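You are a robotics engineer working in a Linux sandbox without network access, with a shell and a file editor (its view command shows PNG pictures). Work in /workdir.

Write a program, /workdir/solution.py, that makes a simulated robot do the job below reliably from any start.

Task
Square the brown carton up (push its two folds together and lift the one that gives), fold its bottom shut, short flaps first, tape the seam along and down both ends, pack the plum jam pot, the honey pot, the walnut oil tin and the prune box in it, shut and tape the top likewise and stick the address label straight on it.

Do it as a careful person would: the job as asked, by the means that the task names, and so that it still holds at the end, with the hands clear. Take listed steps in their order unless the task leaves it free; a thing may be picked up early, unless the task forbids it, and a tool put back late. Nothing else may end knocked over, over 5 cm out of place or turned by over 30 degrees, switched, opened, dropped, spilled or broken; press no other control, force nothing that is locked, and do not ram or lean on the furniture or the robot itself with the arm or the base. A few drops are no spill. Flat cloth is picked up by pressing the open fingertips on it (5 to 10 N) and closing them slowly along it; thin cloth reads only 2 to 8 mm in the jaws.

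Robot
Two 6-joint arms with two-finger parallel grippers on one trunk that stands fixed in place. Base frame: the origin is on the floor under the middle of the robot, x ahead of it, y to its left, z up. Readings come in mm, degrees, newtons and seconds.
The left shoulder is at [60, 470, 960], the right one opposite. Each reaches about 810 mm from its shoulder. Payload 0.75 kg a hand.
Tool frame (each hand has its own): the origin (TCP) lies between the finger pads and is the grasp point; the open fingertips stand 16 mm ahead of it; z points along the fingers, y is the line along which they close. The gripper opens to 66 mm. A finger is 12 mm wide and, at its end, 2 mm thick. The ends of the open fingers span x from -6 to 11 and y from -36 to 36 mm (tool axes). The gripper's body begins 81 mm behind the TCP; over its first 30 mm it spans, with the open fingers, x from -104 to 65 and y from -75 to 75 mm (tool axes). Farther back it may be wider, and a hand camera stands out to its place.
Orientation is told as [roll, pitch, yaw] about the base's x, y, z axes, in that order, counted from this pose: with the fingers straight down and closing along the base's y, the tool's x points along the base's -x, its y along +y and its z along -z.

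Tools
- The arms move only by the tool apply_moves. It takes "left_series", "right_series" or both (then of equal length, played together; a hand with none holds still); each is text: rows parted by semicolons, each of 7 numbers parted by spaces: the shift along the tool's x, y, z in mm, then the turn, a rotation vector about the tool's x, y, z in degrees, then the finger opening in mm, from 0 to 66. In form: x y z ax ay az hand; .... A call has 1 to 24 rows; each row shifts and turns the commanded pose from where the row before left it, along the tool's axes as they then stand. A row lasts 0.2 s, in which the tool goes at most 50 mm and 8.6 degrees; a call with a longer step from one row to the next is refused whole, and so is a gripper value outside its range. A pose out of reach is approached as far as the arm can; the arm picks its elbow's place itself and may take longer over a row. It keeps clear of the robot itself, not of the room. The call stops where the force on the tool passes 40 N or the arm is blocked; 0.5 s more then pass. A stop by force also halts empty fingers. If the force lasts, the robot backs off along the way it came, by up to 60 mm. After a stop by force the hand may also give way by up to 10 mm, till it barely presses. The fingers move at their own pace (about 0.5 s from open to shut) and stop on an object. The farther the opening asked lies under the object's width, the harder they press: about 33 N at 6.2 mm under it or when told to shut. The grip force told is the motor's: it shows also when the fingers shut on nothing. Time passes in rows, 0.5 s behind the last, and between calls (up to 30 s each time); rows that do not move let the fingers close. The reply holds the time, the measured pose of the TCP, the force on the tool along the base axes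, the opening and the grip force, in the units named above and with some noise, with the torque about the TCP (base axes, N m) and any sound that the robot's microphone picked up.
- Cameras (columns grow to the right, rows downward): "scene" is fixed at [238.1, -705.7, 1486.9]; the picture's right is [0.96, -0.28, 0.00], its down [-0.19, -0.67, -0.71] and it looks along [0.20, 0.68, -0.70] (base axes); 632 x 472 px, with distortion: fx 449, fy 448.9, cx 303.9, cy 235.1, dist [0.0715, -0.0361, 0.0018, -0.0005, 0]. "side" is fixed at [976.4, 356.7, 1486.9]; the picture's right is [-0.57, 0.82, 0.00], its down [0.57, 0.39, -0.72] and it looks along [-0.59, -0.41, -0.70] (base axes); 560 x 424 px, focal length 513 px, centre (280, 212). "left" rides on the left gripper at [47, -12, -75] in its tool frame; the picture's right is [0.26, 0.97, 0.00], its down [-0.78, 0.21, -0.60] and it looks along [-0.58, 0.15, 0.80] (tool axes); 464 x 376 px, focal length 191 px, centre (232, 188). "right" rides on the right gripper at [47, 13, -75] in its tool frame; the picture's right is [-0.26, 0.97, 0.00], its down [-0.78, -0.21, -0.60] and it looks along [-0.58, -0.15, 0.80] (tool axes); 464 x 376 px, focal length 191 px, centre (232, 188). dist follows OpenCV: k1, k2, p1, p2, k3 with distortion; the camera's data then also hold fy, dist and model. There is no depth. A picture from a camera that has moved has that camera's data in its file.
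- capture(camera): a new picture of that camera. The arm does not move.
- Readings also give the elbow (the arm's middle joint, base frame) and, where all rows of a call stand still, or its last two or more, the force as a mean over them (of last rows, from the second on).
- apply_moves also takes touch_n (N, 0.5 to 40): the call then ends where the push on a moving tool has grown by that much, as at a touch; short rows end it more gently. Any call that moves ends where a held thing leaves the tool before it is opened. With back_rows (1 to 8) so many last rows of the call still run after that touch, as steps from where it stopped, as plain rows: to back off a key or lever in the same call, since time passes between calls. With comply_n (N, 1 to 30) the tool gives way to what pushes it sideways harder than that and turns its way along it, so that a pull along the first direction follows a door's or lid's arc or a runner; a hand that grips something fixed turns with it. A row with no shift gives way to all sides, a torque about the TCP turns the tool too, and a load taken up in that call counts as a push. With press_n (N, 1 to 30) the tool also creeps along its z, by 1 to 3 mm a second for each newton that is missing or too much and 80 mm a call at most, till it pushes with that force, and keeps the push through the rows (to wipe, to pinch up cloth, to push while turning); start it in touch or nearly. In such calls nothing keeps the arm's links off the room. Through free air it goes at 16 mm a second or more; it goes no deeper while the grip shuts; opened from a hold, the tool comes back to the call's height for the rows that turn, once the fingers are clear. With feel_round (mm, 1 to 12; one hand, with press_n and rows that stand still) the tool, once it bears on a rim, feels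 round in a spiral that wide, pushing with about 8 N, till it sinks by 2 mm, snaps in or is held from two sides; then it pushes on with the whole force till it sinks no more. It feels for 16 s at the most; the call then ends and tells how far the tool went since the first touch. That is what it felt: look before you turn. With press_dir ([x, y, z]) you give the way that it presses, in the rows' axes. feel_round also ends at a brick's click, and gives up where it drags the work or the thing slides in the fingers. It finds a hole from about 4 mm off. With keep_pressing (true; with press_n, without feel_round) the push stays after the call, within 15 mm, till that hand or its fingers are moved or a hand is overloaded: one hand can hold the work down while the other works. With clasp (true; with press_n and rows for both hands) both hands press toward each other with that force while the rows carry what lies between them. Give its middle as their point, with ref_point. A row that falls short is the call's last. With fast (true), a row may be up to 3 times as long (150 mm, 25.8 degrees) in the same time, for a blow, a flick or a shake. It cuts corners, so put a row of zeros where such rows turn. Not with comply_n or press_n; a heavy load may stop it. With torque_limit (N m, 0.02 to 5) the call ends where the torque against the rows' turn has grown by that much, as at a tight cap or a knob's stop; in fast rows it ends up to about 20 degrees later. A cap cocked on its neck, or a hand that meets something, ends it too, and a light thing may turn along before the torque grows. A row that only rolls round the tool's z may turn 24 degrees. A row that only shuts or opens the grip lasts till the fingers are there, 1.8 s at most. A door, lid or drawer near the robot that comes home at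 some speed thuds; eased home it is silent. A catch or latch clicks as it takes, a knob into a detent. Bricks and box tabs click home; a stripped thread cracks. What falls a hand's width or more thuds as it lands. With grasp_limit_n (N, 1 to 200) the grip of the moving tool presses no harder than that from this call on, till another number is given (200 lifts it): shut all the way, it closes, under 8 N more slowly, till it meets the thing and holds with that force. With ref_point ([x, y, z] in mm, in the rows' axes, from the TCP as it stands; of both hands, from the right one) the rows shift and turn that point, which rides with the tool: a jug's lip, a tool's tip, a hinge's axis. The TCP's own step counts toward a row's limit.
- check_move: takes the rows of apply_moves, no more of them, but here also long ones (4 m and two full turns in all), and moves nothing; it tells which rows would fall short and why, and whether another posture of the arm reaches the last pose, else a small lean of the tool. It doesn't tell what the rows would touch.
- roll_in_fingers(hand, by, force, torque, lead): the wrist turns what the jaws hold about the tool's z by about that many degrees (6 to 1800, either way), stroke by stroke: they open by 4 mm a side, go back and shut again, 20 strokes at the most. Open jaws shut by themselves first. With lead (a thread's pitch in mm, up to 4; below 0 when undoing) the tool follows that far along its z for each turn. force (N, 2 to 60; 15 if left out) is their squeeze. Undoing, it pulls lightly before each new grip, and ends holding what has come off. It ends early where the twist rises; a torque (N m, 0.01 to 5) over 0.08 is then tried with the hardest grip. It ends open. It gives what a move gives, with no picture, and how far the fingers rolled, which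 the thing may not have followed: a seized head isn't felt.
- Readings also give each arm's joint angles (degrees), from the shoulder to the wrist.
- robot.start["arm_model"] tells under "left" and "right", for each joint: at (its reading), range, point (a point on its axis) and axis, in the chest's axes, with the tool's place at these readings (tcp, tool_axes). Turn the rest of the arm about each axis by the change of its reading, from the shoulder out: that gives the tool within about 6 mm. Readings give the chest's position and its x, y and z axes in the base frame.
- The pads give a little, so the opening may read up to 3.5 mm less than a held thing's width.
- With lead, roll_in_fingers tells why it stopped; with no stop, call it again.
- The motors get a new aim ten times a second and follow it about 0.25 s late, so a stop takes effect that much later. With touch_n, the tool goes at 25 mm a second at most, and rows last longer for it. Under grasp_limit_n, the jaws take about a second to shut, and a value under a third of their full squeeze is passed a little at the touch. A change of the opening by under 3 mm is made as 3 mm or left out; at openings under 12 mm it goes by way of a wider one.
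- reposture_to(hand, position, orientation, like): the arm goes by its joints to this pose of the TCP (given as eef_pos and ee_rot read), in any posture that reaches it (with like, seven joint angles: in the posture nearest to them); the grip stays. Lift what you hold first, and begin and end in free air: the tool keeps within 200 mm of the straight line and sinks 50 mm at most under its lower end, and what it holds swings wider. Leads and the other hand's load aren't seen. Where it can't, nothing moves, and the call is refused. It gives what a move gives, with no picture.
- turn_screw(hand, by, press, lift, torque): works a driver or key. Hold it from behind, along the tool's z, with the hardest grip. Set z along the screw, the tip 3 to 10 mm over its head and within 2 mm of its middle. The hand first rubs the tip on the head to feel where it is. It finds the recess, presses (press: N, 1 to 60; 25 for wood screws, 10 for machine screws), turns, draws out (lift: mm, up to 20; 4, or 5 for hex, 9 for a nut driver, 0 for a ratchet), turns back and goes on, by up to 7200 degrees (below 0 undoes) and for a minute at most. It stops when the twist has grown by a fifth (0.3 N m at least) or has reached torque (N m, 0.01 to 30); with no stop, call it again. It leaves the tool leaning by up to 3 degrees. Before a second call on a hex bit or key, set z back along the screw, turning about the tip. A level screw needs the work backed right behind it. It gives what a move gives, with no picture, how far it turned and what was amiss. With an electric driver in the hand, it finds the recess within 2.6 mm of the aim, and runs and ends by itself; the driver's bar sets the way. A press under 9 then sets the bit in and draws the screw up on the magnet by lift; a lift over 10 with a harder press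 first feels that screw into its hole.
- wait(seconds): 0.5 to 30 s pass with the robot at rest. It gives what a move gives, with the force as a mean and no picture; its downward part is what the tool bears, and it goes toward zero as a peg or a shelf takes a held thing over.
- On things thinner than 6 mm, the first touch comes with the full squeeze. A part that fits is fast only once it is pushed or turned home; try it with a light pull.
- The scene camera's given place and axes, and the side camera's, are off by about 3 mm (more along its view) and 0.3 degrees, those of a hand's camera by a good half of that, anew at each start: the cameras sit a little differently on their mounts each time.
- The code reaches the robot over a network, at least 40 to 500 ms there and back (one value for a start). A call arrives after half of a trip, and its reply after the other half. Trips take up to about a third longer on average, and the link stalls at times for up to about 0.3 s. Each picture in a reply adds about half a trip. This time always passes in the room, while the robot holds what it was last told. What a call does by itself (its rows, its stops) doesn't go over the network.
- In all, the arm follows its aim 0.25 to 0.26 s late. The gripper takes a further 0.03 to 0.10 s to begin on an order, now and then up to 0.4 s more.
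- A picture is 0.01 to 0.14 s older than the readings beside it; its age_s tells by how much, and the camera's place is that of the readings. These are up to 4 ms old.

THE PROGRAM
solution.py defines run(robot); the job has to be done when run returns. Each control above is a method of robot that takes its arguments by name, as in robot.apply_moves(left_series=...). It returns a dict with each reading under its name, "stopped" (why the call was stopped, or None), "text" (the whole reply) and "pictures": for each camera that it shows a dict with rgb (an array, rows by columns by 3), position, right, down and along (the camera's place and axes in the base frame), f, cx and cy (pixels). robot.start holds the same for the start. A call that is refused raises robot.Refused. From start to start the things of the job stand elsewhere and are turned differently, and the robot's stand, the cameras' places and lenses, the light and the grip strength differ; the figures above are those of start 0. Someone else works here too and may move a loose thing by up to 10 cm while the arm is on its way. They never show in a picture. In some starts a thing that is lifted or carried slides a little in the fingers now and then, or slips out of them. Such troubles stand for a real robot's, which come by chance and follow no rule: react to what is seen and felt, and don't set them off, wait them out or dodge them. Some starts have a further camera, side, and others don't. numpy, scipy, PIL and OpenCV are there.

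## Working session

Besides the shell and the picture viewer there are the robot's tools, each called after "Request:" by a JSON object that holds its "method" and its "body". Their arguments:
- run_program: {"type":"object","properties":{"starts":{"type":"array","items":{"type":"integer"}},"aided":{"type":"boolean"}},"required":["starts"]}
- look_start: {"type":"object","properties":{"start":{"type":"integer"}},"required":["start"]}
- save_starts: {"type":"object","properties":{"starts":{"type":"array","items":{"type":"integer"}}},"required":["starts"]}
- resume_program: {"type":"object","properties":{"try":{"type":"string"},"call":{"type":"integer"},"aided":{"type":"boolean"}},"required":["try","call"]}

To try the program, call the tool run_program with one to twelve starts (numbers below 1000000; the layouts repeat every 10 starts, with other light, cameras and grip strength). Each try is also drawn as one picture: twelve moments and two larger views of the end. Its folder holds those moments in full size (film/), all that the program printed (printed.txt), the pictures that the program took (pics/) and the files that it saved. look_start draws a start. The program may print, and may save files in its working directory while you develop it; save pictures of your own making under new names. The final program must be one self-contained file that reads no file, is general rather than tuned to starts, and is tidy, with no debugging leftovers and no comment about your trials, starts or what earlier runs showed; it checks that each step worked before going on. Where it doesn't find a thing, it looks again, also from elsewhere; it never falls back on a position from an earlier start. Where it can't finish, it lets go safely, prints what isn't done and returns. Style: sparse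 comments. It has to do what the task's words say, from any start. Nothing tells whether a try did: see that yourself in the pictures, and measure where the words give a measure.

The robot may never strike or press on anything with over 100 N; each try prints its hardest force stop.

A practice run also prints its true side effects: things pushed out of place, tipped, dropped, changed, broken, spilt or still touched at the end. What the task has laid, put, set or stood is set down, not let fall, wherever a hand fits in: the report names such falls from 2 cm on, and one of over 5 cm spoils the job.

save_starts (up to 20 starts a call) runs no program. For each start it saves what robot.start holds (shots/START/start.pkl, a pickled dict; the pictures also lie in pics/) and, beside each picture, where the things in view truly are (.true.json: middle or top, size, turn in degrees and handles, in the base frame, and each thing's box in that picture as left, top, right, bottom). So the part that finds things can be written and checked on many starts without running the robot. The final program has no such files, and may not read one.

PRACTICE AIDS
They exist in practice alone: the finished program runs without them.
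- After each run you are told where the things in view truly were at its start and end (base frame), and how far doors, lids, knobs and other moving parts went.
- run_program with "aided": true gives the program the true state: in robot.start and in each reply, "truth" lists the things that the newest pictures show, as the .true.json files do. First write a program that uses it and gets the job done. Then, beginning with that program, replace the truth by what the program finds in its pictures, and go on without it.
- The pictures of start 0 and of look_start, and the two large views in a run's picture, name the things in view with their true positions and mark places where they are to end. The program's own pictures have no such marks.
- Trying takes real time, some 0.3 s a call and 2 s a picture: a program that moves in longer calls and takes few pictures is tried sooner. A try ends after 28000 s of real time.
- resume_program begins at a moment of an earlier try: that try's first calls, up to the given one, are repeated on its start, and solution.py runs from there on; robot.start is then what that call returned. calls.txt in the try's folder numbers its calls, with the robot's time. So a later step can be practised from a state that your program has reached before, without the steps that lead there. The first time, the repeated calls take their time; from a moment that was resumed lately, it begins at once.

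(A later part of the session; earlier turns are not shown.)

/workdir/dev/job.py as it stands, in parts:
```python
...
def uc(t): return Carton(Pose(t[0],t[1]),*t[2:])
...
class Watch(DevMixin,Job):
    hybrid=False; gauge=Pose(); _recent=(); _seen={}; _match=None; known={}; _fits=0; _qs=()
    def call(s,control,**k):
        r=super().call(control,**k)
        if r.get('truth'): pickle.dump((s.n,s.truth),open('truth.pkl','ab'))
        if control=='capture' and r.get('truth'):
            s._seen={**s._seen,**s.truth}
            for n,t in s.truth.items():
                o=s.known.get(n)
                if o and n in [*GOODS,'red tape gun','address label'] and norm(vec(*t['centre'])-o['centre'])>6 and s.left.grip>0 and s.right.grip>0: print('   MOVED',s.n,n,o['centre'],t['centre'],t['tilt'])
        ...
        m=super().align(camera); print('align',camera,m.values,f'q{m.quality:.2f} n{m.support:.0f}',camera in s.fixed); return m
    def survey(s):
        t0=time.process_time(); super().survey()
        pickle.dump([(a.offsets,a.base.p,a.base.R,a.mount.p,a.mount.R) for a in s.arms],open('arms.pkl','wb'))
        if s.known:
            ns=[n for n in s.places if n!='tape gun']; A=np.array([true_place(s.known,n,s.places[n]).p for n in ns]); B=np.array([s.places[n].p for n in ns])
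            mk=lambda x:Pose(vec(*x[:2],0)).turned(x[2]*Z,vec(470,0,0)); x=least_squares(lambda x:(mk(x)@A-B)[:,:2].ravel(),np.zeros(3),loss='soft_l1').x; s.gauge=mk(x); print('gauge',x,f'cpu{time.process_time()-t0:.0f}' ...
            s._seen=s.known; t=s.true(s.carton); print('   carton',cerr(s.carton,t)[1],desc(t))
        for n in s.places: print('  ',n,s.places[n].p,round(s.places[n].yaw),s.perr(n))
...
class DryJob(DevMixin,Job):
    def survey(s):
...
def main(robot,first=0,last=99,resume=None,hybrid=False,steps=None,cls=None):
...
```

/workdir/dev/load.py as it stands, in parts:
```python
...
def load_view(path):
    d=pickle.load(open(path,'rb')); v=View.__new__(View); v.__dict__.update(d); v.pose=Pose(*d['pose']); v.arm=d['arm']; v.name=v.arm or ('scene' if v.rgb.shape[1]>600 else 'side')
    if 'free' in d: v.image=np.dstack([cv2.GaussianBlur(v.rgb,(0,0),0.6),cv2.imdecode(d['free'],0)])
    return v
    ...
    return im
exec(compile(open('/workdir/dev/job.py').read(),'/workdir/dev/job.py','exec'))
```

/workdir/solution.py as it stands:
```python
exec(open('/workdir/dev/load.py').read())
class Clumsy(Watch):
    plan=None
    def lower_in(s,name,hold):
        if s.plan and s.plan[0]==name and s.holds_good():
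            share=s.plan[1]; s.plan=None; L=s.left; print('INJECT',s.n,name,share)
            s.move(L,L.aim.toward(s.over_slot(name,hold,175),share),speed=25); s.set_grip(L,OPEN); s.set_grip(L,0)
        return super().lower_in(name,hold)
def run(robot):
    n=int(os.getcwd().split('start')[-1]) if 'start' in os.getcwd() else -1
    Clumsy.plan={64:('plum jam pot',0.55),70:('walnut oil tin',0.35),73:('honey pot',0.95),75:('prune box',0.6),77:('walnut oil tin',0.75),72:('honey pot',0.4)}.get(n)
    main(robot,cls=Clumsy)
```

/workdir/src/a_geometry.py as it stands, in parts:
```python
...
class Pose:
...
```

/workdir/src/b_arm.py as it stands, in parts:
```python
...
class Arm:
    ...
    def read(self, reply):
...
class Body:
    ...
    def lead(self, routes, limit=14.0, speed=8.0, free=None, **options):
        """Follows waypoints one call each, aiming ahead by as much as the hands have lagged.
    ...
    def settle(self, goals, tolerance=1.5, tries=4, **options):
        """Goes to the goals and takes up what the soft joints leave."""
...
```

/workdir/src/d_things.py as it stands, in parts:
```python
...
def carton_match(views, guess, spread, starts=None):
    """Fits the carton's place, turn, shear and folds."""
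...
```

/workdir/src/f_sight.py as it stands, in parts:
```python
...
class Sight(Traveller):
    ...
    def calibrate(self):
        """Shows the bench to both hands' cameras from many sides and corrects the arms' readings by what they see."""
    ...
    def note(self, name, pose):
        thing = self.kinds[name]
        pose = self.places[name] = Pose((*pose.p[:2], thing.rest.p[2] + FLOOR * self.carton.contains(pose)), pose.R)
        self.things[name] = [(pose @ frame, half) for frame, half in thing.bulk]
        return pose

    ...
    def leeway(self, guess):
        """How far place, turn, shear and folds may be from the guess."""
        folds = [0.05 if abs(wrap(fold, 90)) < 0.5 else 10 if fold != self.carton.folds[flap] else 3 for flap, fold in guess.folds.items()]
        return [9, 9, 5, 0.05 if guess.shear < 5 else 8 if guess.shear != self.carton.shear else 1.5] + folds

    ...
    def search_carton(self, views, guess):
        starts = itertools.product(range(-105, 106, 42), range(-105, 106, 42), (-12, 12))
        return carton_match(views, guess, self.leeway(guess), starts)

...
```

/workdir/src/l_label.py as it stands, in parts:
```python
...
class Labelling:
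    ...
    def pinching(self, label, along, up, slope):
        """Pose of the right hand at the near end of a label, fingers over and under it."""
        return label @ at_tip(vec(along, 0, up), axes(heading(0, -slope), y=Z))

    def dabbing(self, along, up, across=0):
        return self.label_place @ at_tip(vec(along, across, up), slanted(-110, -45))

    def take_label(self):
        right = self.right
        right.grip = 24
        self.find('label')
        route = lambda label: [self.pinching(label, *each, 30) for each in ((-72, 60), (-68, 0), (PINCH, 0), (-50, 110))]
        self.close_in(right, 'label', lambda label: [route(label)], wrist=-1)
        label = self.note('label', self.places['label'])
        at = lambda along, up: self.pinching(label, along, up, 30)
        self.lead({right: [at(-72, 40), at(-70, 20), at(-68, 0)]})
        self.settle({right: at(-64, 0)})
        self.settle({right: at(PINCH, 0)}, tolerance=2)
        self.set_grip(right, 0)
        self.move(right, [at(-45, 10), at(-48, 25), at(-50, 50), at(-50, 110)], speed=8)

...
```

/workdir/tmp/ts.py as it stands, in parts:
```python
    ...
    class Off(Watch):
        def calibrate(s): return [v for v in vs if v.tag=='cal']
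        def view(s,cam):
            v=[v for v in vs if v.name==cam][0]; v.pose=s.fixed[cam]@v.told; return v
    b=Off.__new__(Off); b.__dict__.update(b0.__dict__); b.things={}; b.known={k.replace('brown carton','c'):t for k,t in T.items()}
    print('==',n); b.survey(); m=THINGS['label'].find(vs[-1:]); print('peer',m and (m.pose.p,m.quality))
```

View /workdir/runs/090_start69/film.png

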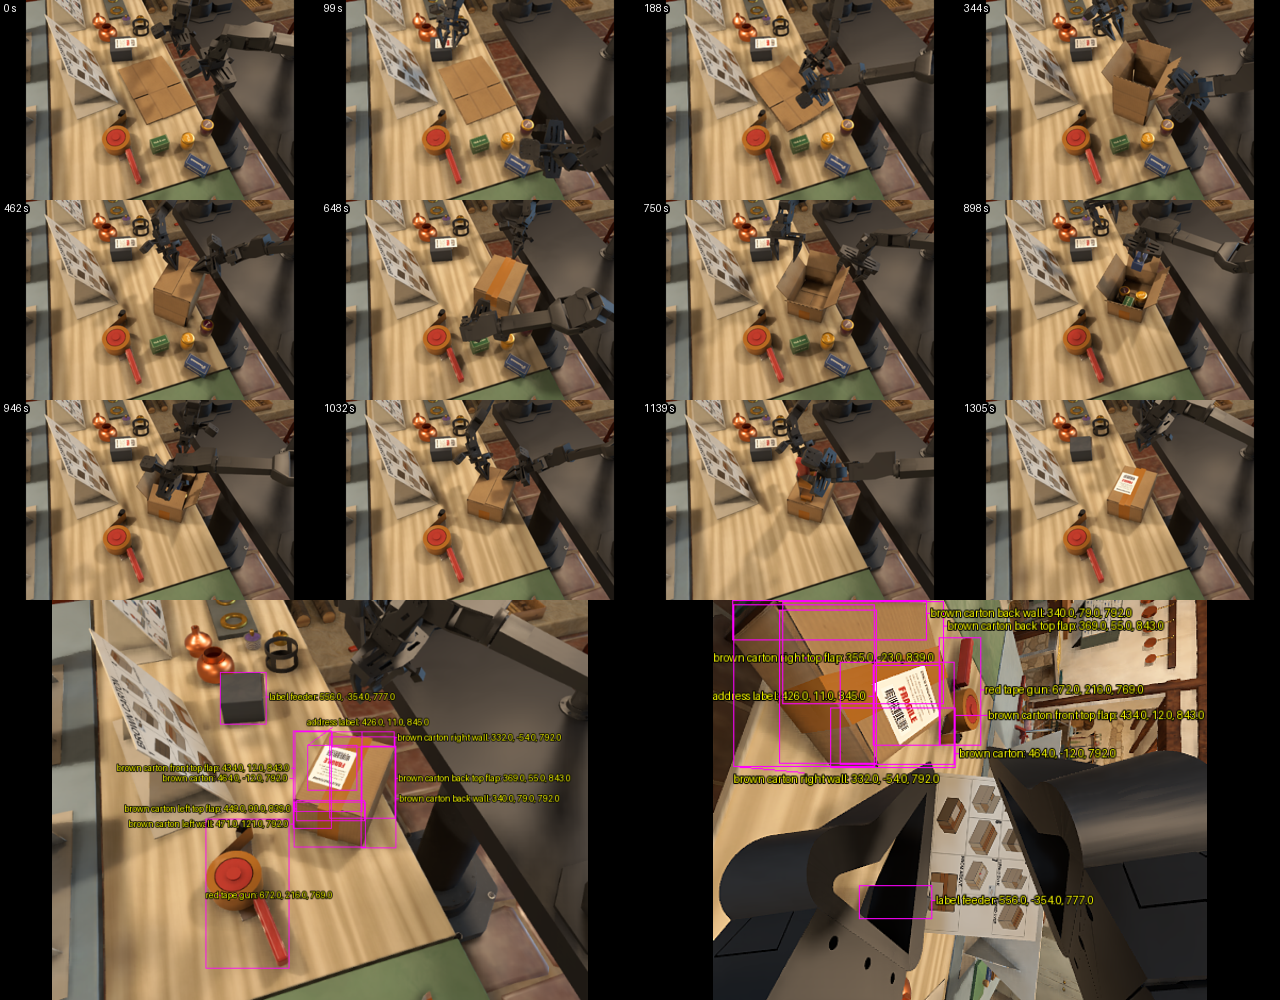

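```bash
cd /workdir; python - <<'E'
import sys; sys.path.insert(0,'dev'); from sub import sub
sub('src/l_label.py',('''    def dabbing(self''','''    def at_feeder(self, label, along, up):
        """Such a pose, steeper where the hand would meet the robot's platform."""
        return self.pinching(label, along, up, np.interp((label @ (along * X))[0], (334, 350), (45, 30)))

    def dabbing(self'''),
('''[self.pinching(label, *each, 30) for each in''','''[self.at_feeder(label, *each) for each in'''),
('''        label = self.note('label', self.places['label'])
        at = lambda along, up: self.pinching(label, along, up, 30)
        self.lead({right: [at(-72, 40), at(-70, 20), at(-68, 0)]})
        self.settle({right: at(-64, 0)})
''','''        label = self.note('label', self.places['label'])
        at = lambda along, up: self.at_feeder(label, along, up)
        self.lead({right: [at(-70, 40), at(-68, 20), at(-66, 0)]})
        self.settle({right: at(-62, 0)})
        self.lead({right: at(-52, 0)})
'''))
sub('dev/job.py',("""    def survey(s):
        t0=time.process_time(); super().survey()""","""    def survey(s):
        if s.blind: s.robot.start['pictures'].pop('side',None); print('NO SIDE', list(s.robot.start['pictures']))
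        t0=time.process_time(); super().survey()"""),
("hybrid=False; gauge=Pose();","hybrid=False; blind=False; gauge=Pose();"))
E
cat > dev/x91.py <<'E'
exec(open('/workdir/dev/load.py').read())
def run(robot):
    n=int(os.getcwd().split('start')[-1]) if 'start' in os.getcwd() else -1
    Watch.blind=n in (100,102,104,105,107,109)
    main(robot)
E
cp dev/x91.py solution.py; grep -h "^   label" runs/090_start*/dev.txt; for n in 0 1 2 3 4 5 6 7 8 9; do echo == $n; python dev/dry.py $n 2>&1 | tail -12 | grep -v "^step"; done
```

```text
   label [ 415.4 -339.4  815. ] 0 err[-0.2, -0.4, 0.0] yaw-0.0
   label [ 408.6 -345.4  815. ] -1 err[-0.1, -0.2, 0.0] yaw-0.0
   label [ 419.2 -338.8  815. ] 0 err[0.0, 0.2, 0.0] yaw-0.0
   label [ 428.5 -347.6  815. ] 7 err[-0.2, 0.3, 0.0] yaw0.2
   label [ 498.  -356.2  815. ] 3 err[-0.2, 0.1, 0.0] yaw0.4
   label [ 523.9 -337.1  815. ] -17 err[-0.4, 0.7, 0.0] yaw-0.3
   label [ 519.2 -359.1  815. ] -11 err[-0.1, 0.6, 0.0] yaw-0.4
   label [ 399.  -388.3  815. ] 10 err[-0.1, -0.1, 0.0] yaw0.4
   label [ 415.9 -338.5  815. ] 0 err[0.2, 0.5, 0.0] yaw-0.0
   label [ 408.7 -346.2  815. ] -1 err[-0.0, -0.8, 0.0] yaw-0.1
   label [ 427.4 -345.7  815. ] 6 err[-0.1, 0.3, 0.0] yaw0.2
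   label [ 498.4 -355.8  815. ] 3 err[-0.2, 0.1, 0.0] yaw0.4
== 0
open_sleeve         29    73   78   15   37   12   17   15   24   75 <<
take_gun             5    48   70    6   30   52   36  100   77   77 <<
tape_near_end       19    61   70   45   30   42   36   16   55   77 <<
return_gun           6    49   85    5   54   61   62  301    0   77 <<
drop_grip            2    50   85    5   54   61   62  376    0   77 <<
roll_over            7    55  119    4   26   81   29  227   65    9 <<
take_gun             5    48   66    6   20   52   41   99   77   77 <<
tape_near_end       20    58   66   33   20   42   41   16   47   77 <<
return_gun           6    49   83    5   44   61   64  240    0   77 <<
drop_grip            2    50   83    5   44   61   64  311    0   77 <<
back_off             1    56  138   40   40   86    8  177   77   77 <<
dry ok 567 calls
== 1
open_sleeve         29    73   78   15   37   12   17   15   24   75 <<
tape_near_end       19    58   70   42   30   46   36   16   55   77 <<
return_gun           7    51   85    5   54   65   62  278    0   77 <<
drop_grip            2    51   85    5   54   65   62  346    0   77 <<
close_in             3    56   88    4   52   83   74  341   77   77 <<
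tape_near_end       20    56   66   33   20   44   41   16   47   77 <<
return_gun           6    52   83    6   44   64   64  223    0   77 <<
drop_grip            2    52   83    6   44   64   64  289    0   77 <<
back_off             1    56  138   40   40   86    8  177   77   77 <<
dry ok 569 calls
== 2
open_sleeve         29    73   78   15   37   12   17   15   24   75 <<
take_gun             4    47   70    6   30   60   36   77   77   77 <<
tape_near_end       19    56   70   41   30   49   36   16   55   77 <<
return_gun           7    52   85    6   54   64   62  283    0   77 <<
drop_grip            2    52   85    6   54   64   62  351    0   77 <<
tape_near_end       20    56   66   33   20   44   41   16   47   77 <<
return_gun           6    52   83    6   44   64   64  223    0   77 <<
drop_grip            2    52   83    6   44   64   64  289    0   77 <<
back_off             1    56  138   40   40   86    8  177   77   77 <<
dry ok 568 calls
== 3
open_sleeve         29    73   78   15   37   12   17   15   24   75 <<
tape_near_end       19    59   70   44   30   44   36   16   55   77 <<
return_gun           7    52   85    6   54   64   62  283    0   77 <<
drop_grip            2    52   85    6   54   64   62  351    0   77 <<
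close_in             3    58   88    6   52   76   74  333   77   77 <<
tape_near_end       20    56   66   33   20   44   41   16   47   77 <<
return_gun           6    52   83    6   44   64   64  223    0   77 <<
drop_grip            2    52   83    6   44   64   64  289    0   77 <<
back_off             1    56  138   40   40   86    8  177   77   77 <<
dry ok 568 calls
== 4
open_sleeve         29    73   78   15   37   12   17   15   24   75 <<
tape_near_end       19    58   70   42   30   46   36   16   55   77 <<
return_gun           7    50   85    5   54   65   62  278    0   77 <<
drop_grip            2    51   85    5   54   65   62  346    0   77 <<
tape_near_end       20    56   66   33   20   44   41   16   47   77 <<
return_gun           6    52   83    6   44   64   64  223    0   77 <<
drop_grip            2    52   83    6   44   64   64  289    0   77 <<
back_off             1    56  138   40   40   86    8  177   77   77 <<
dry ok 567 calls
== 5
open_sleeve         29    73   78   15   37   12   17   15   24   75 <<
take_gun             5    46   70    5   30   57   36   95   77   77 <<
tape_near_end       19    57   70   42   30   46   36   16   55   77 <<
return_gun           6    52   85    6   54   60   62  295    0   77 <<
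drop_grip            2    53   85    6   54   60   62  370    0   77 <<
tape_near_end       20    58   66   33   20   42   41   16   47   77 <<
return_gun           6    52   83    6   44   60   64  234    0   77 <<
drop_grip            2    53   83    6   44   60   64  306    0   77 <<
back_off             1    56  138   40   40   86    8  177   77   77 <<
dry ok 572 calls
== 6
open_sleeve         29    73   78   15   37   12   17   15   24   75 <<
take_gun             5    50   70    7   30   54   36   77   77   77 <<
tape_near_end       19    59   70   44   30   44   36   16   55   77 <<
return_gun           6    50   85    5   54   64   62  282    0   77 <<
drop_grip            2    50   85    5   54   64   62  352    0   77 <<
roll_over            7    55  119    6   26   81   29  227   74    9 <<
take_gun             5    50   66    7   20   54   41   77   77   77 <<
tape_near_end       20    56   66   33   20   44   41   16   47   77 <<
return_gun           6    50   83    5   44   64   64  221    0   77 <<
drop_grip            2    50   83    5   44   64   64  289    0   77 <<
back_off             1    56  138   40   40   86    8  177   77   77 <<
dry ok 572 calls
== 7
hold_flat           10    50  132    6   46   21   45  174   77   77 <<
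open_sleeve         29    73   78   15   37   12   17   15   24   75 <<
tape_near_end       19    58   70   43   30   44   36   16   55   77 <<
return_gun           6    48   85    4   54   63   62  299    0   77 <<
drop_grip            2    49   85    4   54   63   62  370    0   77 <<
roll_over            7    55  119    4   26   81   29  227   65    9 <<
take_gun             5    48   66    6   20   55   41   84   77   77 <<
tape_near_end       20    56   66   33   20   44   41   16   47   77 <<
return_gun           6    48   83    4   44   63   64  238    0   77 <<
drop_grip            2    49   83    4   44   63   64  310    0   77 <<
back_off             1    56  138   40   40   86    8  177   77   77 <<
dry ok 572 calls
== 8
open_sleeve         29    73   78   15   37   12   17   15   24   75 <<
take_gun             5    46   70    6   30   52   36   79   77   77 <<
tape_near_end       19    60   70   45   30   43   36   16   55   77 <<
return_gun           7    50   85    5   54   64   62  280    0   77 <<
drop_grip            2    50   85    5   54   64   62  351    0   77 <<
roll_over            7    55  119    7   26   81   29  227   77    9 <<
take_gun             5    45   66    4   20   55   41   69   77   77 <<
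tape_near_end       20    57   66   33   20   43   41   16   47   77 <<
return_gun           6    50   83    5   44   64   64  219    0   77 <<
drop_grip            2    50   83    5   44   64   64  288    0   77 <<
back_off             1    56  138   40   40   86    8  177   77   77 <<
dry ok 575 calls
== 9
open_sleeve         29    73   78   15   37   12   17   15   24   75 <<
tape_near_end       19    61   70   45   30   42   36   16   55   77 <<
return_gun           6    52   85    6   54   63   62  283    0   77 <<
drop_grip            2    52   85    6   54   63   62  354    0   77 <<
roll_over            7    55  119    6   26   81   29  227   74    9 <<
tape_near_end       21    58   66   33   20   33   41   16   47   77 <<
return_gun           6    52   83    6   44   63   64  222    0   77 <<
drop_grip            2    52   83    6   44   63   64  291    0   77 <<
back_off             1    56  138   40   40   86    8  177   77   77 <<
dry ok 570 calls
```

```bash
cd /workdir; python - <<'E'
import sys; sys.path.insert(0,'dev'); from sub import sub
sub('dev/job.py',("""        if s.blind: s.robot.start['pictures'].pop('side',None); print('NO SIDE', list(s.robot.start['pictures']))
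""",""),("""    def survey(s):
        t0=time""","""    def calibrate(s):
        print('cameras',list(s.fixed),'blind',s.blind)
        if s.blind: s.fixed.pop('side',None)
        return super().calibrate()
    def survey(s):
        t0=time"""))
E
cat > tmp/t3.py <<'E'
exec(open('/workdir/dev/load.py').read())
class S(Job):
    def __init__(s): pass
for run in ('090_start68','090_start64','090_start69','090_start70','090_start65','090_start77'):
  for f in sorted(_g.glob(f'runs/{run}/look*.pkl')):
    d=pickle.load(open(f,'rb'))
    if not d['true'] or not d['where'].startswith(('tape_far_end','check_label','bring_label')): continue
    vs=[load_view(f'runs/{run}/v{k:04d}.pkl') for k in d['views']]; g=uc(d['guess']); t=uc(d['true']); s=S(); s.carton=uc(d['before']); o=[]
    g=g.but(taped=(s.end,))
    for sel in (vs,[v for v in vs if v.name!='side']):
        n=carton_match(sel,g,s.leeway(g)); w=s.search_carton(sel,g)
        o.append(f"near q{n.quality:.2f} n{n.support:.0f} e{(n.carton.pose.p-t.pose.p)[:2]} wide q{w.quality:.2f} e{(w.carton.pose.p-t.pose.p)[:2]}")
    print(run[-2:],f[-8:-4],d['where'][:12],' || '.join(o))
E
python tmp/t3.py
```

```text
68 0388 tape_far_end near q0.61 n95 e[1.  0.2] wide q0.61 e[ 1.1 -0.1] || near q0.54 n46 e[ 1.2 -0.2] wide q0.52 e[0.9 0.6]
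68 0789 tape_far_end near q0.60 n75 e[2.1 0.3] wide q0.60 e[ 2.1 -0.1] || near q0.51 n35 e[ 2.6 -0.4] wide q0.49 e[ 3.  -0.9]
64 0388 tape_far_end near q0.55 n62 e[0.  1.4] wide q0.54 e[-0.4  1.7] || near q0.58 n44 e[0.2 1.7] wide q0.58 e[0.4 2.2]
69 0391 tape_far_end near q0.53 n96 e[0.1 0.2] wide q0.53 e[-0.1 -0.1] || near q0.55 n58 e[0.2 0.5] wide q0.55 e[0.2 0.4]
69 0789 tape_far_end near q0.62 n90 e[-0.8 -0. ] wide q0.62 e[-0.8  0.1] || near q0.66 n53 e[-1.2 -0.3] wide q0.67 e[-0.9 -0.3]
69 0851 bring_label: near q0.66 n118 e[-0.6  0.1] wide q0.65 e[-0.6  0.2] || near q0.67 n89 e[-0.9 -0.3] wide q0.66 e[-1.2 -0.8]
69 0880 check_label: near q0.62 n122 e[-0.1 -0.4] wide q0.61 e[ 0.  -0.3] || near q0.63 n98 e[-0.2 -0.6] wide q0.63 e[-0.1 -0.4]
70 0386 tape_far_end near q0.59 n91 e[-0.1  0.9] wide q0.59 e[0.1 0.7] || near q0.54 n44 e[0.7 1.7] wide q0.53 e[0.9 1.3]
70 0828 tape_far_end near q0.64 n73 e[0.2 0.7] wide q0.64 e[0.5 0.8] || near q0.60 n42 e[0.6 1. ] wide q0.61 e[1.  0.8]
70 0906 bring_label: near q0.64 n124 e[ 0.2 -0.4] wide q0.64 e[ 0.3 -0.4] || near q0.60 n69 e[ 0.4 -0.8] wide q0.60 e[ 0.6 -0.6]
70 0935 check_label: near q0.63 n134 e[ 0.2 -0.5] wide q0.63 e[ 0.2 -0.6] || near q0.55 n71 e[ 0.4 -0.9] wide q0.55 e[ 0.5 -0.9]
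65 0388 tape_far_end near q0.70 n127 e[-0.9  0.7] wide q0.70 e[-0.8  0.6] || near q0.72 n70 e[-0.8  1.9] wide q0.72 e[-0.7  2.1]
65 0786 tape_far_end near q0.63 n83 e[-0.7  0. ] wide q0.63 e[-0.5  0.1] || near q0.68 n48 e[0.4 0.9] wide q0.66 e[1.3 1.5]
65 0848 bring_label: near q0.66 n131 e[-2.1 -0.2] wide q0.66 e[-2.4 -0.5] || near q0.68 n77 e[-1.4  0.7] wide q0.68 e[-1.8  0.2]
65 0877 check_label: near q0.68 n153 e[-1.2 -0.2] wide q0.67 e[-1.   0.1] || near q0.67 n96 e[-0.   1.1] wide q0.66 e[0.2 1.3]
77 0388 tape_far_end near q0.61 n114 e[ 0.6 -0.1] wide q0.61 e[ 0.5 -0.2] || near q0.58 n64 e[0.7 0. ] wide q0.57 e[ 0.8 -0.2]
77 0785 tape_far_end near q0.64 n96 e[ 0.2 -0.4] wide q0.63 e[ 0.4 -0.3] || near q0.61 n56 e[0.3 0. ] wide q0.60 e[0.1 0.1]
```

```bash
cd /workdir; cp -r src old/src_091
```

```text
(no output)
```

Request:
{"method": "run_program", "body": {"starts": [100,101,102,103,104,105,106,107,108,109,110,118], "aided": true}}

```text
start 100: the program ran to its end; ended at 631 s after 427 calls; force stops 6, the hardest at 46 N; side effects: none; picture: runs/091_start100/film.png
truly, at the start (base frame, mm): brown carton middle [469.0, 26.0, 742.0], turned -91.0 degrees; plum jam pot middle [469.0, 216.0, 771.0], turned -115.0 degrees; brown carton inside top [424.0, 26.0, 818.0], turned -91.0 degrees; honey pot middle [355.0, 342.0, 771.0], turned 12.0 degrees; walnut oil tin middle [372.0, 255.0, 770.0], turned -86.0 degrees; prune box middle [448.0, 350.0, 760.0], turned 174.0 degrees; address label middle [397.0, -390.0, 815.0], turned -80.0 degrees; brown carton back bottom flap middle [378.0, -123.0, 751.0], turned to 0.0 degrees (shut 90.0, open 0.0); brown carton front bottom flap middle [380.0, 27.0, 742.0], turned to 0.0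 degrees (shut 90.0, open 0.0); brown carton left bottom flap middle [384.0, 62.0, 748.0], turned to 0.0 degrees (shut 90.0, open 0.0); brown carton right bottom flap middle [382.0, -159.0, 744.0], turned to -0.0 degrees (shut 90.0, open 0.0); brown carton back wall middle [467.0, -124.0, 751.0], turned to 178.0 degrees (shut 90.0, open 0.0); brown carton left wall middle [469.0, 61.0, 748.0], turned to 2.0 degrees (shut 90.0, open 0.0); brown carton right wall middle [467.0, -160.0, 744.0], turned to 2.0 degrees (shut 90.0, open 0.0); brown carton left top flap middle [554.0, 60.0, 748.0], turned to 0.0 degrees (shut 90.0, open 0.0); brown carton back top flap middle [556.0, -125.0, 751.0], turned to 0.0 degrees (shut 90.0, open 0.0)
truly, at the end (base frame, mm): brown carton middle [628.0, 259.0, 866.0], turned -170.0 degrees; plum jam pot middle [470.0, 219.0, 771.0], turned -111.0 degrees; brown carton inside top [642.0, 183.0, 911.0], turned -170.0 degrees; honey pot middle [355.0, 342.0, 771.0], turned 12.0 degrees; walnut oil tin middle [372.0, 255.0, 770.0], turned -86.0 degrees; prune box middle [448.0, 350.0, 760.0], turned 174.0 degrees; address label middle [397.0, -390.0, 815.0], turned -80.0 degrees; brown carton front bottom flap middle [634.0, 230.0, 941.0], turned to 50.9 degrees (shut 90.0, open 0.0); brown carton right bottom flap middle [569.0, 170.0, 915.0], turned to 86.8 degrees (shut 90.0, open 0.0); brown carton back bottom flap middle [650.0, 133.0, 944.0], turned to 44.0 degrees (shut 90.0, open 0.0); brown carton left bottom flap middle [714.0, 196.0, 915.0], turned to 87.2 degrees (shut 90.0, open 0.0); brown carton right wall middle [532.0, 163.0, 866.0], turned to 89.6 degrees (shut 90.0, open 0.0); brown carton back wall middle [655.0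, 108.0, 866.0], turned to 90.4 degrees (shut 90.0, open 0.0); brown carton left wall middle [752.0, 203.0, 866.0], turned to 89.6 degrees (shut 90.0, open 0.0); brown carton front top flap middle [628.0, 258.0, 778.0], turned to 1.4 degrees (shut 90.0, open 0.0); brown carton right top flap middle [531.0, 163.0, 781.0], turned to -1.4 degrees (shut 90.0, open 0.0)
truly, parts that move: brown carton back bottom flap turns from 90 (shut) to 0 (open) degrees: 0 at the start, -94.8 to 90.3 on the way, 44 at the end; brown carton front bottom flap turns from 90 (shut) to 0 (open) degrees: 0 at the start, -71.4 to 90.4 on the way, 50.9 at the end; brown carton left bottom flap turns from 90 (shut) to 0 (open) degrees: 0 at the start, 0 to 111.8 on the way, 87.2 at the end; brown carton right bottom flap turns from 90 (shut) to 0 (open) degrees: -0 at the start, -20.6 to 113.1 on the way, 86.8 at the end; brown carton back wall turns from 90 (shut) to 0 (open) degrees: 178 at the start, 45 to 178 on the way, 90.4 at the end; brown carton left wall turns from 90 (shut) to 0 (open) degrees: 2 at the start, 2 to 135 on the way, 89.6 at the end; brown carton right wall turns from 90 (shut) to 0 (open) degrees: 2 at the start, 2 to 135 on the way, 89.6 at the end; brown carton left top flap turns from 90 (shut) to 0 (open) degrees: 0 at the start, -1.2 to 0 on the way, -0.8 at the end
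FAILED tape the bottom at 420: Failure('the tape gun is not to be found')

start 101: the program ran to its end; ended at 1286 s after 915 calls; force stops 0; side effects: none; picture: runs/091_start101/film.png
truly, at the start (base frame, mm): brown carton middle [473.0, 35.0, 742.0], turned -90.0 degrees; plum jam pot middle [363.0, 393.0, 771.0], turned -31.0 degrees; brown carton inside top [428.0, 35.0, 818.0], turned -90.0 degrees; honey pot middle [386.0, 303.0, 771.0], turned -84.0 degrees; walnut oil tin middle [534.0, 261.0, 770.0], turned -46.0 degrees; prune box middle [548.0, 369.0, 760.0], turned -64.0 degrees; address label middle [410.0, -340.0, 815.0], turned -90.0 degrees; brown carton back bottom flap middle [384.0, -115.0, 751.0], turned to 0.0 degrees (shut 90.0, open 0.0); brown carton front bottom flap middle [384.0, 35.0, 742.0], turned to 0.0 degrees (shut 90.0, open 0.0); brown carton left bottom flap middle [388.0, 70.0, 748.0], turned to 0.0 degrees (shut 90.0, open 0.0); brown carton right bottom flap middle [388.0, -150.0, 744.0], turned to -0.0 degrees (shut 90.0, open 0.0); brown carton back wall middle [473.0, -115.0, 751.0], turned to 178.0 degrees (shut 90.0, open 0.0); brown carton left wall middle [473.0, 70.0, 748.0], turned to 2.0 degrees (shut 90.0, open 0.0); brown carton right wall middle [473.0, -150.0, 744.0], turned to 2.0 degrees (shut 90.0, open 0.0); brown carton back top flap middle [562.0, -115.0, 751.0], turned to 0.0 degrees (shut 90.0, open 0.0); brown carton front top flap middle [562.0, 35.0, 742.0], turned to 0.0 degrees (shut 90.0, open 0.0)
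truly, at the end (base frame, mm): brown carton middle [451.0, -17.0, 792.0], turned -129.0 degrees; address label middle [413.0, 7.0, 845.0], turned -39.0 degrees; brown carton right top flap middle [342.0, -27.0, 839.0], turned to 90.0 degrees (shut 90.0, open 0.0); brown carton right wall middle [319.0, -58.0, 792.0], turned to 87.6 degrees (shut 90.0, open 0.0); brown carton back top flap middle [358.0, 51.0, 843.0], turned to 90.0 degrees (shut 90.0, open 0.0); brown carton front top flap middle [422.0, 7.0, 843.0], turned to 90.3 degrees (shut 90.0, open 0.0); brown carton left top flap middle [437.0, 86.0, 839.0], turned to 90.0 degrees (shut 90.0, open 0.0); brown carton back wall middle [328.0, 75.0, 792.0], turned to 92.4 degrees (shut 90.0, open 0.0); brown carton left wall middle [460.0, 116.0, 792.0], turned to 87.6 degrees (shut 90.0, open 0.0); label feeder middle [436.0, -340.0, 777.0], turned -90.0 degrees
truly, parts that move: brown carton back bottom flap turns from 90 (shut) to 0 (open) degrees: 0 at the start, -94.6 to 90.3 on the way, 90 at the end; brown carton front bottom flap turns from 90 (shut) to 0 (open) degrees: 0 at the start, -71.6 to 90.3 on the way, 90 at the end; brown carton left bottom flap turns from 90 (shut) to 0 (open) degrees: 0 at the start, 0 to 109.7 on the way, 89.7 at the end; brown carton right bottom flap turns from 90 (shut) to 0 (open) degrees: -0 at the start, -20.9 to 113.9 on the way, 89.7 at the end; brown carton back wall turns from 90 (shut) to 0 (open) degrees: 178 at the start, 45 to 178 on the way, 92.4 at the end; brown carton left wall turns from 90 (shut) to 0 (open) degrees: 2 at the start, 2 to 135 on the way, 87.6 at the end; brown carton right wall turns from 90 (shut) to 0 (open) degrees: 2 at the start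, 2 to 135 on the way, 87.6 at the end; brown carton back top flap turns from 90 (shut) to 0 (open) degrees: 0 at the start, -75.7 to 90.3 on the way, 90 at the end
all done

start 102: the program ran to its end; ended at 1238 s after 849 calls; force stops 0; side effects: none; picture: runs/091_start102/film.png
truly, at the start (base frame, mm): brown carton middle [473.0, 35.0, 742.0], turned -90.0 degrees; plum jam pot middle [564.0, 254.0, 771.0], turned 180.0 degrees; brown carton inside top [428.0, 35.0, 818.0], turned -90.0 degrees; honey pot middle [377.0, 349.0, 771.0], turned -55.0 degrees; walnut oil tin middle [460.0, 241.0, 770.0], turned -15.0 degrees; prune box middle [555.0, 368.0, 760.0], turned 44.0 degrees; address label middle [410.0, -340.0, 815.0], turned -90.0 degrees; brown carton back bottom flap middle [384.0, -115.0, 751.0], turned to 0.0 degrees (shut 90.0, open 0.0); brown carton right bottom flap middle [388.0, -150.0, 744.0], turned to -0.0 degrees (shut 90.0, open 0.0); brown carton front bottom flap middle [384.0, 35.0, 742.0], turned to 0.0 degrees (shut 90.0, open 0.0); brown carton left bottom flap middle [388.0, 70.0, 748.0], turned to 0.0 degrees (shut 90.0, open 0.0); brown carton back wall middle [473.0, -115.0, 751.0], turned to 178.0 degrees (shut 90.0, open 0.0); brown carton right wall middle [473.0, -150.0, 744.0], turned to 2.0 degrees (shut 90.0, open 0.0); brown carton left wall middle [473.0, 70.0, 748.0], turned to 2.0 degrees (shut 90.0, open 0.0); red tape gun middle [677.0, 211.0, 769.0], turned -90.0 degrees; brown carton left top flap middle [558.0, 70.0, 748.0], turned to 0.0 degrees (shut 90.0, open 0.0)
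truly, at the end (base frame, mm): brown carton middle [448.0, -16.0, 792.0], turned -130.0 degrees; plum jam pot middle [423.0, 7.0, 774.0], turned 143.0 degrees; brown carton inside top [390.0, 33.0, 748.0], turned -130.0 degrees; honey pot middle [359.0, 63.0, 774.0], turned -77.0 degrees; walnut oil tin middle [435.0, 85.0, 777.0], turned 139.0 degrees; prune box middle [346.0, -17.0, 767.0], turned -41.0 degrees; address label middle [415.0, 8.0, 845.0], turned -40.0 degrees; brown carton right top flap middle [339.0, -24.0, 839.0], turned to 90.0 degrees (shut 90.0, open 0.0); brown carton right wall middle [315.0, -54.0, 792.0], turned to 87.4 degrees (shut 90.0, open 0.0); brown carton back top flap middle [356.0, 53.0, 843.0], turned to 90.0 degrees (shut 90.0, open 0.0); brown carton front top flap middle [419.0, 8.0, 843.0], turned to 90.3 degrees (shut 90.0, open 0.0); brown carton left top flap middle [436.0, 86.0, 839.0], turned to 90.0 degrees (shut 90.0, open 0.0); brown carton back wall middle [327.0, 78.0, 792.0], turned to 92.6 degrees (shut 90.0, open 0.0); brown carton left wall middle [460.0, 116.0, 792.0], turned to 87.4 degrees (shut 90.0, open 0.0); brown carton front bottom flap middle [419.0, 8.0, 742.0], turned to 90.0 degrees (shut 90.0, open 0.0); brown carton back bottom flap middle [356.0, 53.0, 742.0], turned to 90.0 degrees (shut 90.0, open 0.0)
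truly, parts that move: brown carton back bottom flap turns from 90 (shut) to 0 (open) degrees: 0 at the start, -94.8 to 90.3 on the way, 90 at the end; brown carton right bottom flap turns from 90 (shut) to 0 (open) degrees: -0 at the start, -21.5 to 112.9 on the way, 89.7 at the end; brown carton front bottom flap turns from 90 (shut) to 0 (open) degrees: 0 at the start, -73.2 to 90.3 on the way, 90 at the end; brown carton left bottom flap turns from 90 (shut) to 0 (open) degrees: 0 at the start, 0 to 111.9 on the way, 89.7 at the end; brown carton back wall turns from 90 (shut) to 0 (open) degrees: 178 at the start, 45 to 178 on the way, 92.6 at the end; brown carton right wall turns from 90 (shut) to 0 (open) degrees: 2 at the start, 2 to 135 on the way, 87.4 at the end; brown carton left wall turns from 90 (shut) to 0 (open) degrees: 2 at the start, 2 to 135 on the way, 87.4 at the end; brown carton left top flap turns from 90 (shut) to 0 (open) degrees: 0 at the start, -75.9 to 112.7 on the way, 90 at the end
all done

start 103: the program ran to its end; ended at 1021 s after 685 calls; force stops 0; side effects: none; picture: runs/091_start103/film.png
truly, at the start (base frame, mm): brown carton middle [473.0, 35.0, 742.0], turned -90.0 degrees; plum jam pot middle [407.0, 255.0, 771.0], turned -152.0 degrees; brown carton inside top [428.0, 35.0, 818.0], turned -90.0 degrees; honey pot middle [384.0, 364.0, 771.0], turned 133.0 degrees; walnut oil tin middle [505.0, 248.0, 770.0], turned 145.0 degrees; prune box middle [498.0, 345.0, 760.0], turned 54.0 degrees; address label middle [410.0, -340.0, 815.0], turned -90.0 degrees; brown carton back bottom flap middle [384.0, -115.0, 751.0], turned to 0.0 degrees (shut 90.0, open 0.0); brown carton back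 wall middle [473.0, -115.0, 751.0], turned to 178.0 degrees (shut 90.0, open 0.0); brown carton front bottom flap middle [384.0, 35.0, 742.0], turned to 0.0 degrees (shut 90.0, open 0.0); brown carton left bottom flap middle [388.0, 70.0, 748.0], turned to 0.0 degrees (shut 90.0, open 0.0); brown carton left wall middle [473.0, 70.0, 748.0], turned to 2.0 degrees (shut 90.0, open 0.0); brown carton back top flap middle [562.0, -115.0, 751.0], turned to 0.0 degrees (shut 90.0, open 0.0); label feeder middle [436.0, -340.0, 777.0], turned -90.0 degrees; brown carton front top flap middle [562.0, 35.0, 742.0], turned to 0.0 degrees (shut 90.0, open 0.0); brown carton left top flap middle [558.0, 70.0, 748.0], turned to 0.0 degrees (shut 90.0, open 0.0)
truly, at the end (base frame, mm): brown carton middle [314.0, 97.0, 866.0], turned -130.0 degrees; plum jam pot middle [407.0, 255.0, 771.0], turned -152.0 degrees; brown carton inside top [373.0, 47.0, 911.0], turned -130.0 degrees; honey pot middle [384.0, 364.0, 771.0], turned 133.0 degrees; walnut oil tin middle [505.0, 248.0, 770.0], turned 145.0 degrees; prune box middle [498.0, 345.0, 760.0], turned 54.0 degrees; address label middle [410.0, -340.0, 815.0], turned -90.0 degrees; brown carton right bottom flap middle [324.0, -12.0, 913.0], turned to 90.0 degrees (shut 90.0, open 0.0); brown carton right wall middle [298.0, -40.0, 866.0], turned to 87.5 degrees (shut 90.0, open 0.0); brown carton back bottom flap middle [398.0, 18.0, 917.0], turned to 90.3 degrees (shut 90.0, open 0.0); brown carton front bottom flap middle [343.0, 72.0, 917.0], turned to 90.2 degrees (shut 90.0, open 0.0); brown carton right top flap middle [298.0, -40.0, 782.0], turned to 0.7 degrees (shut 90.0, open 0.0); brown carton back wall middle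 [427.0, -7.0, 866.0], turned to 92.5 degrees (shut 90.0, open 0.0); brown carton left bottom flap middle [417.0, 102.0, 913.0], turned to 90.0 degrees (shut 90.0, open 0.0); brown carton front top flap middle [315.0, 97.0, 778.0], turned to 0.5 degrees (shut 90.0, open 0.0); brown carton left wall middle [443.0, 130.0, 866.0], turned to 87.5 degrees (shut 90.0, open 0.0)
truly, parts that move: brown carton back bottom flap turns from 90 (shut) to 0 (open) degrees: 0 at the start, -90.3 to 90.3 on the way, 90.3 at the end; brown carton back wall turns from 90 (shut) to 0 (open) degrees: 178 at the start, 45 to 178 on the way, 92.5 at the end; brown carton front bottom flap turns from 90 (shut) to 0 (open) degrees: 0 at the start, -73.1 to 90.3 on the way, 90.2 at the end; brown carton left bottom flap turns from 90 (shut) to 0 (open) degrees: 0 at the start, 0 to 111.4 on the way, 90 at the end; brown carton left wall turns from 90 (shut) to 0 (open) degrees: 2 at the start, 2 to 135 on the way, 87.5 at the end; brown carton back top flap turns from 90 (shut) to 0 (open) degrees: 0 at the start, -2.5 to 2.8 on the way, 0.6 at the end; brown carton front top flap turns from 90 (shut) to 0 (open) degrees: 0 at the start, -3.9 to 3.1 on the way, 0.5 at the end; brown carton left top flap turns from 90 (shut) to 0 (open) degrees: 0 at the start, -2.3 to 0 on the way, -0.6 at the end
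FAILED tape the bottom at 677: Failure('the tape does not show along the seam and down both ends')

start 104: the program ran to its end; ended at 1193 s after 848 calls; force stops 0; side effects: none; picture: runs/091_start104/film.png
truly, at the start (base frame, mm): brown carton middle [473.0, 35.0, 742.0], turned -90.0 degrees; plum jam pot middle [413.0, 262.0, 771.0], turned 138.0 degrees; brown carton inside top [428.0, 35.0, 818.0], turned -90.0 degrees; honey pot middle [371.0, 371.0, 771.0], turned 111.0 degrees; walnut oil tin middle [539.0, 235.0, 770.0], turned -114.0 degrees; prune box middle [555.0, 368.0, 760.0], turned -115.0 degrees; address label middle [410.0, -340.0, 815.0], turned -90.0 degrees; brown carton back bottom flap middle [384.0, -115.0, 751.0], turned to 0.0 degrees (shut 90.0, open 0.0); brown carton right bottom flap middle [388.0, -150.0, 744.0], turned to -0.0 degrees (shut 90.0, open 0.0); brown carton front bottom flap middle [384.0, 35.0, 742.0], turned to 0.0 degrees (shut 90.0, open 0.0); brown carton back wall middle [473.0, -115.0, 751.0], turned to 178.0 degrees (shut 90.0, open 0.0); brown carton left bottom flap middle [388.0, 70.0, 748.0], turned to 0.0 degrees (shut 90.0, open 0.0); brown carton right wall middle [473.0, -150.0, 744.0], turned to 2.0 degrees (shut 90.0, open 0.0); brown carton left wall middle [473.0, 70.0, 748.0], turned to 2.0 degrees (shut 90.0, open 0.0); brown carton back top flap middle [562.0, -115.0, 751.0], turned to 0.0 degrees (shut 90.0, open 0.0); brown carton right top flap middle [558.0, -150.0, 744.0], turned to -0.0 degrees (shut 90.0, open 0.0)
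truly, at the end (base frame, mm): brown carton middle [445.0, -12.0, 792.0], turned -129.0 degrees; plum jam pot middle [421.0, 14.0, 774.0], turned 157.0 degrees; brown carton inside top [386.0, 37.0, 748.0], turned -129.0 degrees; honey pot middle [358.0, 65.0, 774.0], turned 90.0 degrees; walnut oil tin middle [427.0, 93.0, 777.0], turned -40.0 degrees; prune box middle [343.0, -15.0, 767.0], turned 141.0 degrees; address label middle [406.0, 12.0, 845.0], turned -39.0 degrees; brown carton right top flap middle [336.0, -21.0, 839.0], turned to 90.0 degrees (shut 90.0, open 0.0); brown carton right wall middle [313.0, -52.0, 792.0], turned to 87.5 degrees (shut 90.0, open 0.0); brown carton back top flap middle [352.0, 57.0, 843.0], turned to 90.0 degrees (shut 90.0, open 0.0); brown carton front top flap middle [416.0, 13.0, 843.0], turned to 90.3 degrees (shut 90.0, open 0.0); brown carton left top flap middle [432.0, 91.0, 839.0], turned to 90.0 degrees (shut 90.0, open 0.0); brown carton back wall middle [322.0, 81.0, 792.0], turned to 92.5 degrees (shut 90.0, open 0.0); brown carton left wall middle [455.0, 121.0, 792.0], turned to 87.5 degrees (shut 90.0, open 0.0); brown carton front bottom flap middle [416.0, 13.0, 742.0], turned to 90.0 degrees (shut 90.0, open 0.0); brown carton back bottom flap middle [352.0, 57.0, 742.0], turned to 90.0 degrees (shut 90.0, open 0.0)
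truly, parts that move: brown carton back bottom flap turns from 90 (shut) to 0 (open) degrees: 0 at the start, -94 to 90.3 on the way, 90 at the end; brown carton right bottom flap turns from 90 (shut) to 0 (open) degrees: -0 at the start, -17.7 to 110.9 on the way, 89.7 at the end; brown carton front bottom flap turns from 90 (shut) to 0 (open) degrees: 0 at the start, -72.3 to 90.3 on the way, 90 at the end; brown carton back wall turns from 90 (shut) to 0 (open) degrees: 178 at the start, 45 to 178 on the way, 92.5 at the end; brown carton left bottom flap turns from 90 (shut) to 0 (open) degrees: 0 at the start, 0 to 111.2 on the way, 89.7 at the end; brown carton right wall turns from 90 (shut) to 0 (open) degrees: 2 at the start, 2 to 135 on the way, 87.5 at the end; brown carton left wall turns from 90 (shut) to 0 (open) degrees: 2 at the start, 2 to 135 on the way, 87.5 at the end; brown carton back top flap turns from 90 (shut) to 0 (open) degrees: 0 at the start, -77.3 to 90.3 on the way, 90 at the end
all done

start 105: the program ran to its end; ended at 1514 s after 856 calls; force stops 0; side effects: none; picture: runs/091_start105/film.png
truly, at the start (base frame, mm): brown carton middle [432.0, 32.0, 742.0], turned -95.0 degrees; plum jam pot middle [418.0, 238.0, 771.0], turned 26.0 degrees; brown carton inside top [387.0, 36.0, 818.0], turned -95.0 degrees; honey pot middle [361.0, 328.0, 771.0], turned -90.0 degrees; walnut oil tin middle [554.0, 285.0, 770.0], turned -103.0 degrees; prune box middle [463.0, 385.0, 760.0], turned 128.0 degrees; address label middle [432.0, -349.0, 815.0], turned -84.0 degrees; brown carton left bottom flap middle [350.0, 75.0, 748.0], turned to 0.0 degrees (shut 90.0, open 0.0); brown carton back bottom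 flap middle [330.0, -109.0, 751.0], turned to 0.0 degrees (shut 90.0, open 0.0); brown carton left wall middle [435.0, 67.0, 748.0], turned to 2.0 degrees (shut 90.0, open 0.0); brown carton right bottom flap middle [330.0, -145.0, 744.0], turned to -0.0 degrees (shut 90.0, open 0.0); brown carton front bottom flap middle [343.0, 40.0, 742.0], turned to 0.0 degrees (shut 90.0, open 0.0); brown carton back wall middle [418.0, -117.0, 751.0], turned to 178.0 degrees (shut 90.0, open 0.0); brown carton right wall middle [415.0, -152.0, 744.0], turned to 2.0 degrees (shut 90.0, open 0.0); brown carton left top flap middle [519.0, 59.0, 748.0], turned to 0.0 degrees (shut 90.0, open 0.0); brown carton back top flap middle [507.0, -125.0, 751.0], turned to 0.0 degrees (shut 90.0, open 0.0)
truly, at the end (base frame, mm): brown carton middle [457.0, -22.0, 792.0], turned -131.0 degrees; plum jam pot middle [431.0, 4.0, 774.0], turned 64.0 degrees; brown carton inside top [399.0, 28.0, 748.0], turned -131.0 degrees; honey pot middle [369.0, 56.0, 774.0], turned -113.0 degrees; walnut oil tin middle [445.0, 81.0, 777.0], turned -40.0 degrees; prune box middle [358.0, -21.0, 767.0], turned -40.0 degrees; address label middle [421.0, 2.0, 845.0], turned -40.0 degrees; brown carton right top flap middle [347.0, -29.0, 839.0], turned to 90.0 degrees (shut 90.0, open 0.0); brown carton right wall middle [324.0, -59.0, 792.0], turned to 87.4 degrees (shut 90.0, open 0.0); brown carton back top flap middle [365.0, 48.0, 843.0], turned to 90.0 degrees (shut 90.0, open 0.0); brown carton front top flap middle [428.0, 3.0, 843.0], turned to 90.3 degrees (shut 90.0, open 0.0); brown carton left top flap middle [446.0, 81.0, 839.0], turned to 90.0 degrees (shut 90.0, open 0.0); brown carton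 back wall middle [336.0, 73.0, 792.0], turned to 92.6 degrees (shut 90.0, open 0.0); brown carton left wall middle [469.0, 111.0, 792.0], turned to 87.4 degrees (shut 90.0, open 0.0); brown carton front bottom flap middle [428.0, 3.0, 742.0], turned to 90.0 degrees (shut 90.0, open 0.0); brown carton back bottom flap middle [365.0, 48.0, 742.0], turned to 90.0 degrees (shut 90.0, open 0.0)
truly, parts that move: brown carton left bottom flap turns from 90 (shut) to 0 (open) degrees: 0 at the start, 0 to 112 on the way, 89.7 at the end; brown carton back bottom flap turns from 90 (shut) to 0 (open) degrees: 0 at the start, -94.1 to 90.3 on the way, 90 at the end; brown carton left wall turns from 90 (shut) to 0 (open) degrees: 2 at the start, 2 to 135 on the way, 87.4 at the end; brown carton right bottom flap turns from 90 (shut) to 0 (open) degrees: -0 at the start, -20.2 to 113.2 on the way, 89.7 at the end; brown carton front bottom flap turns from 90 (shut) to 0 (open) degrees: 0 at the start, -71.7 to 90.3 on the way, 90 at the end; brown carton back wall turns from 90 (shut) to 0 (open) degrees: 178 at the start, 45 to 178 on the way, 92.6 at the end; brown carton right wall turns from 90 (shut) to 0 (open) degrees: 2 at the start, 2 to 135 on the way, 87.4 at the end; brown carton left top flap turns from 90 (shut) to 0 (open) degrees: 0 at the start, -78.2 to 113.8 on the way, 90 at the end
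all done

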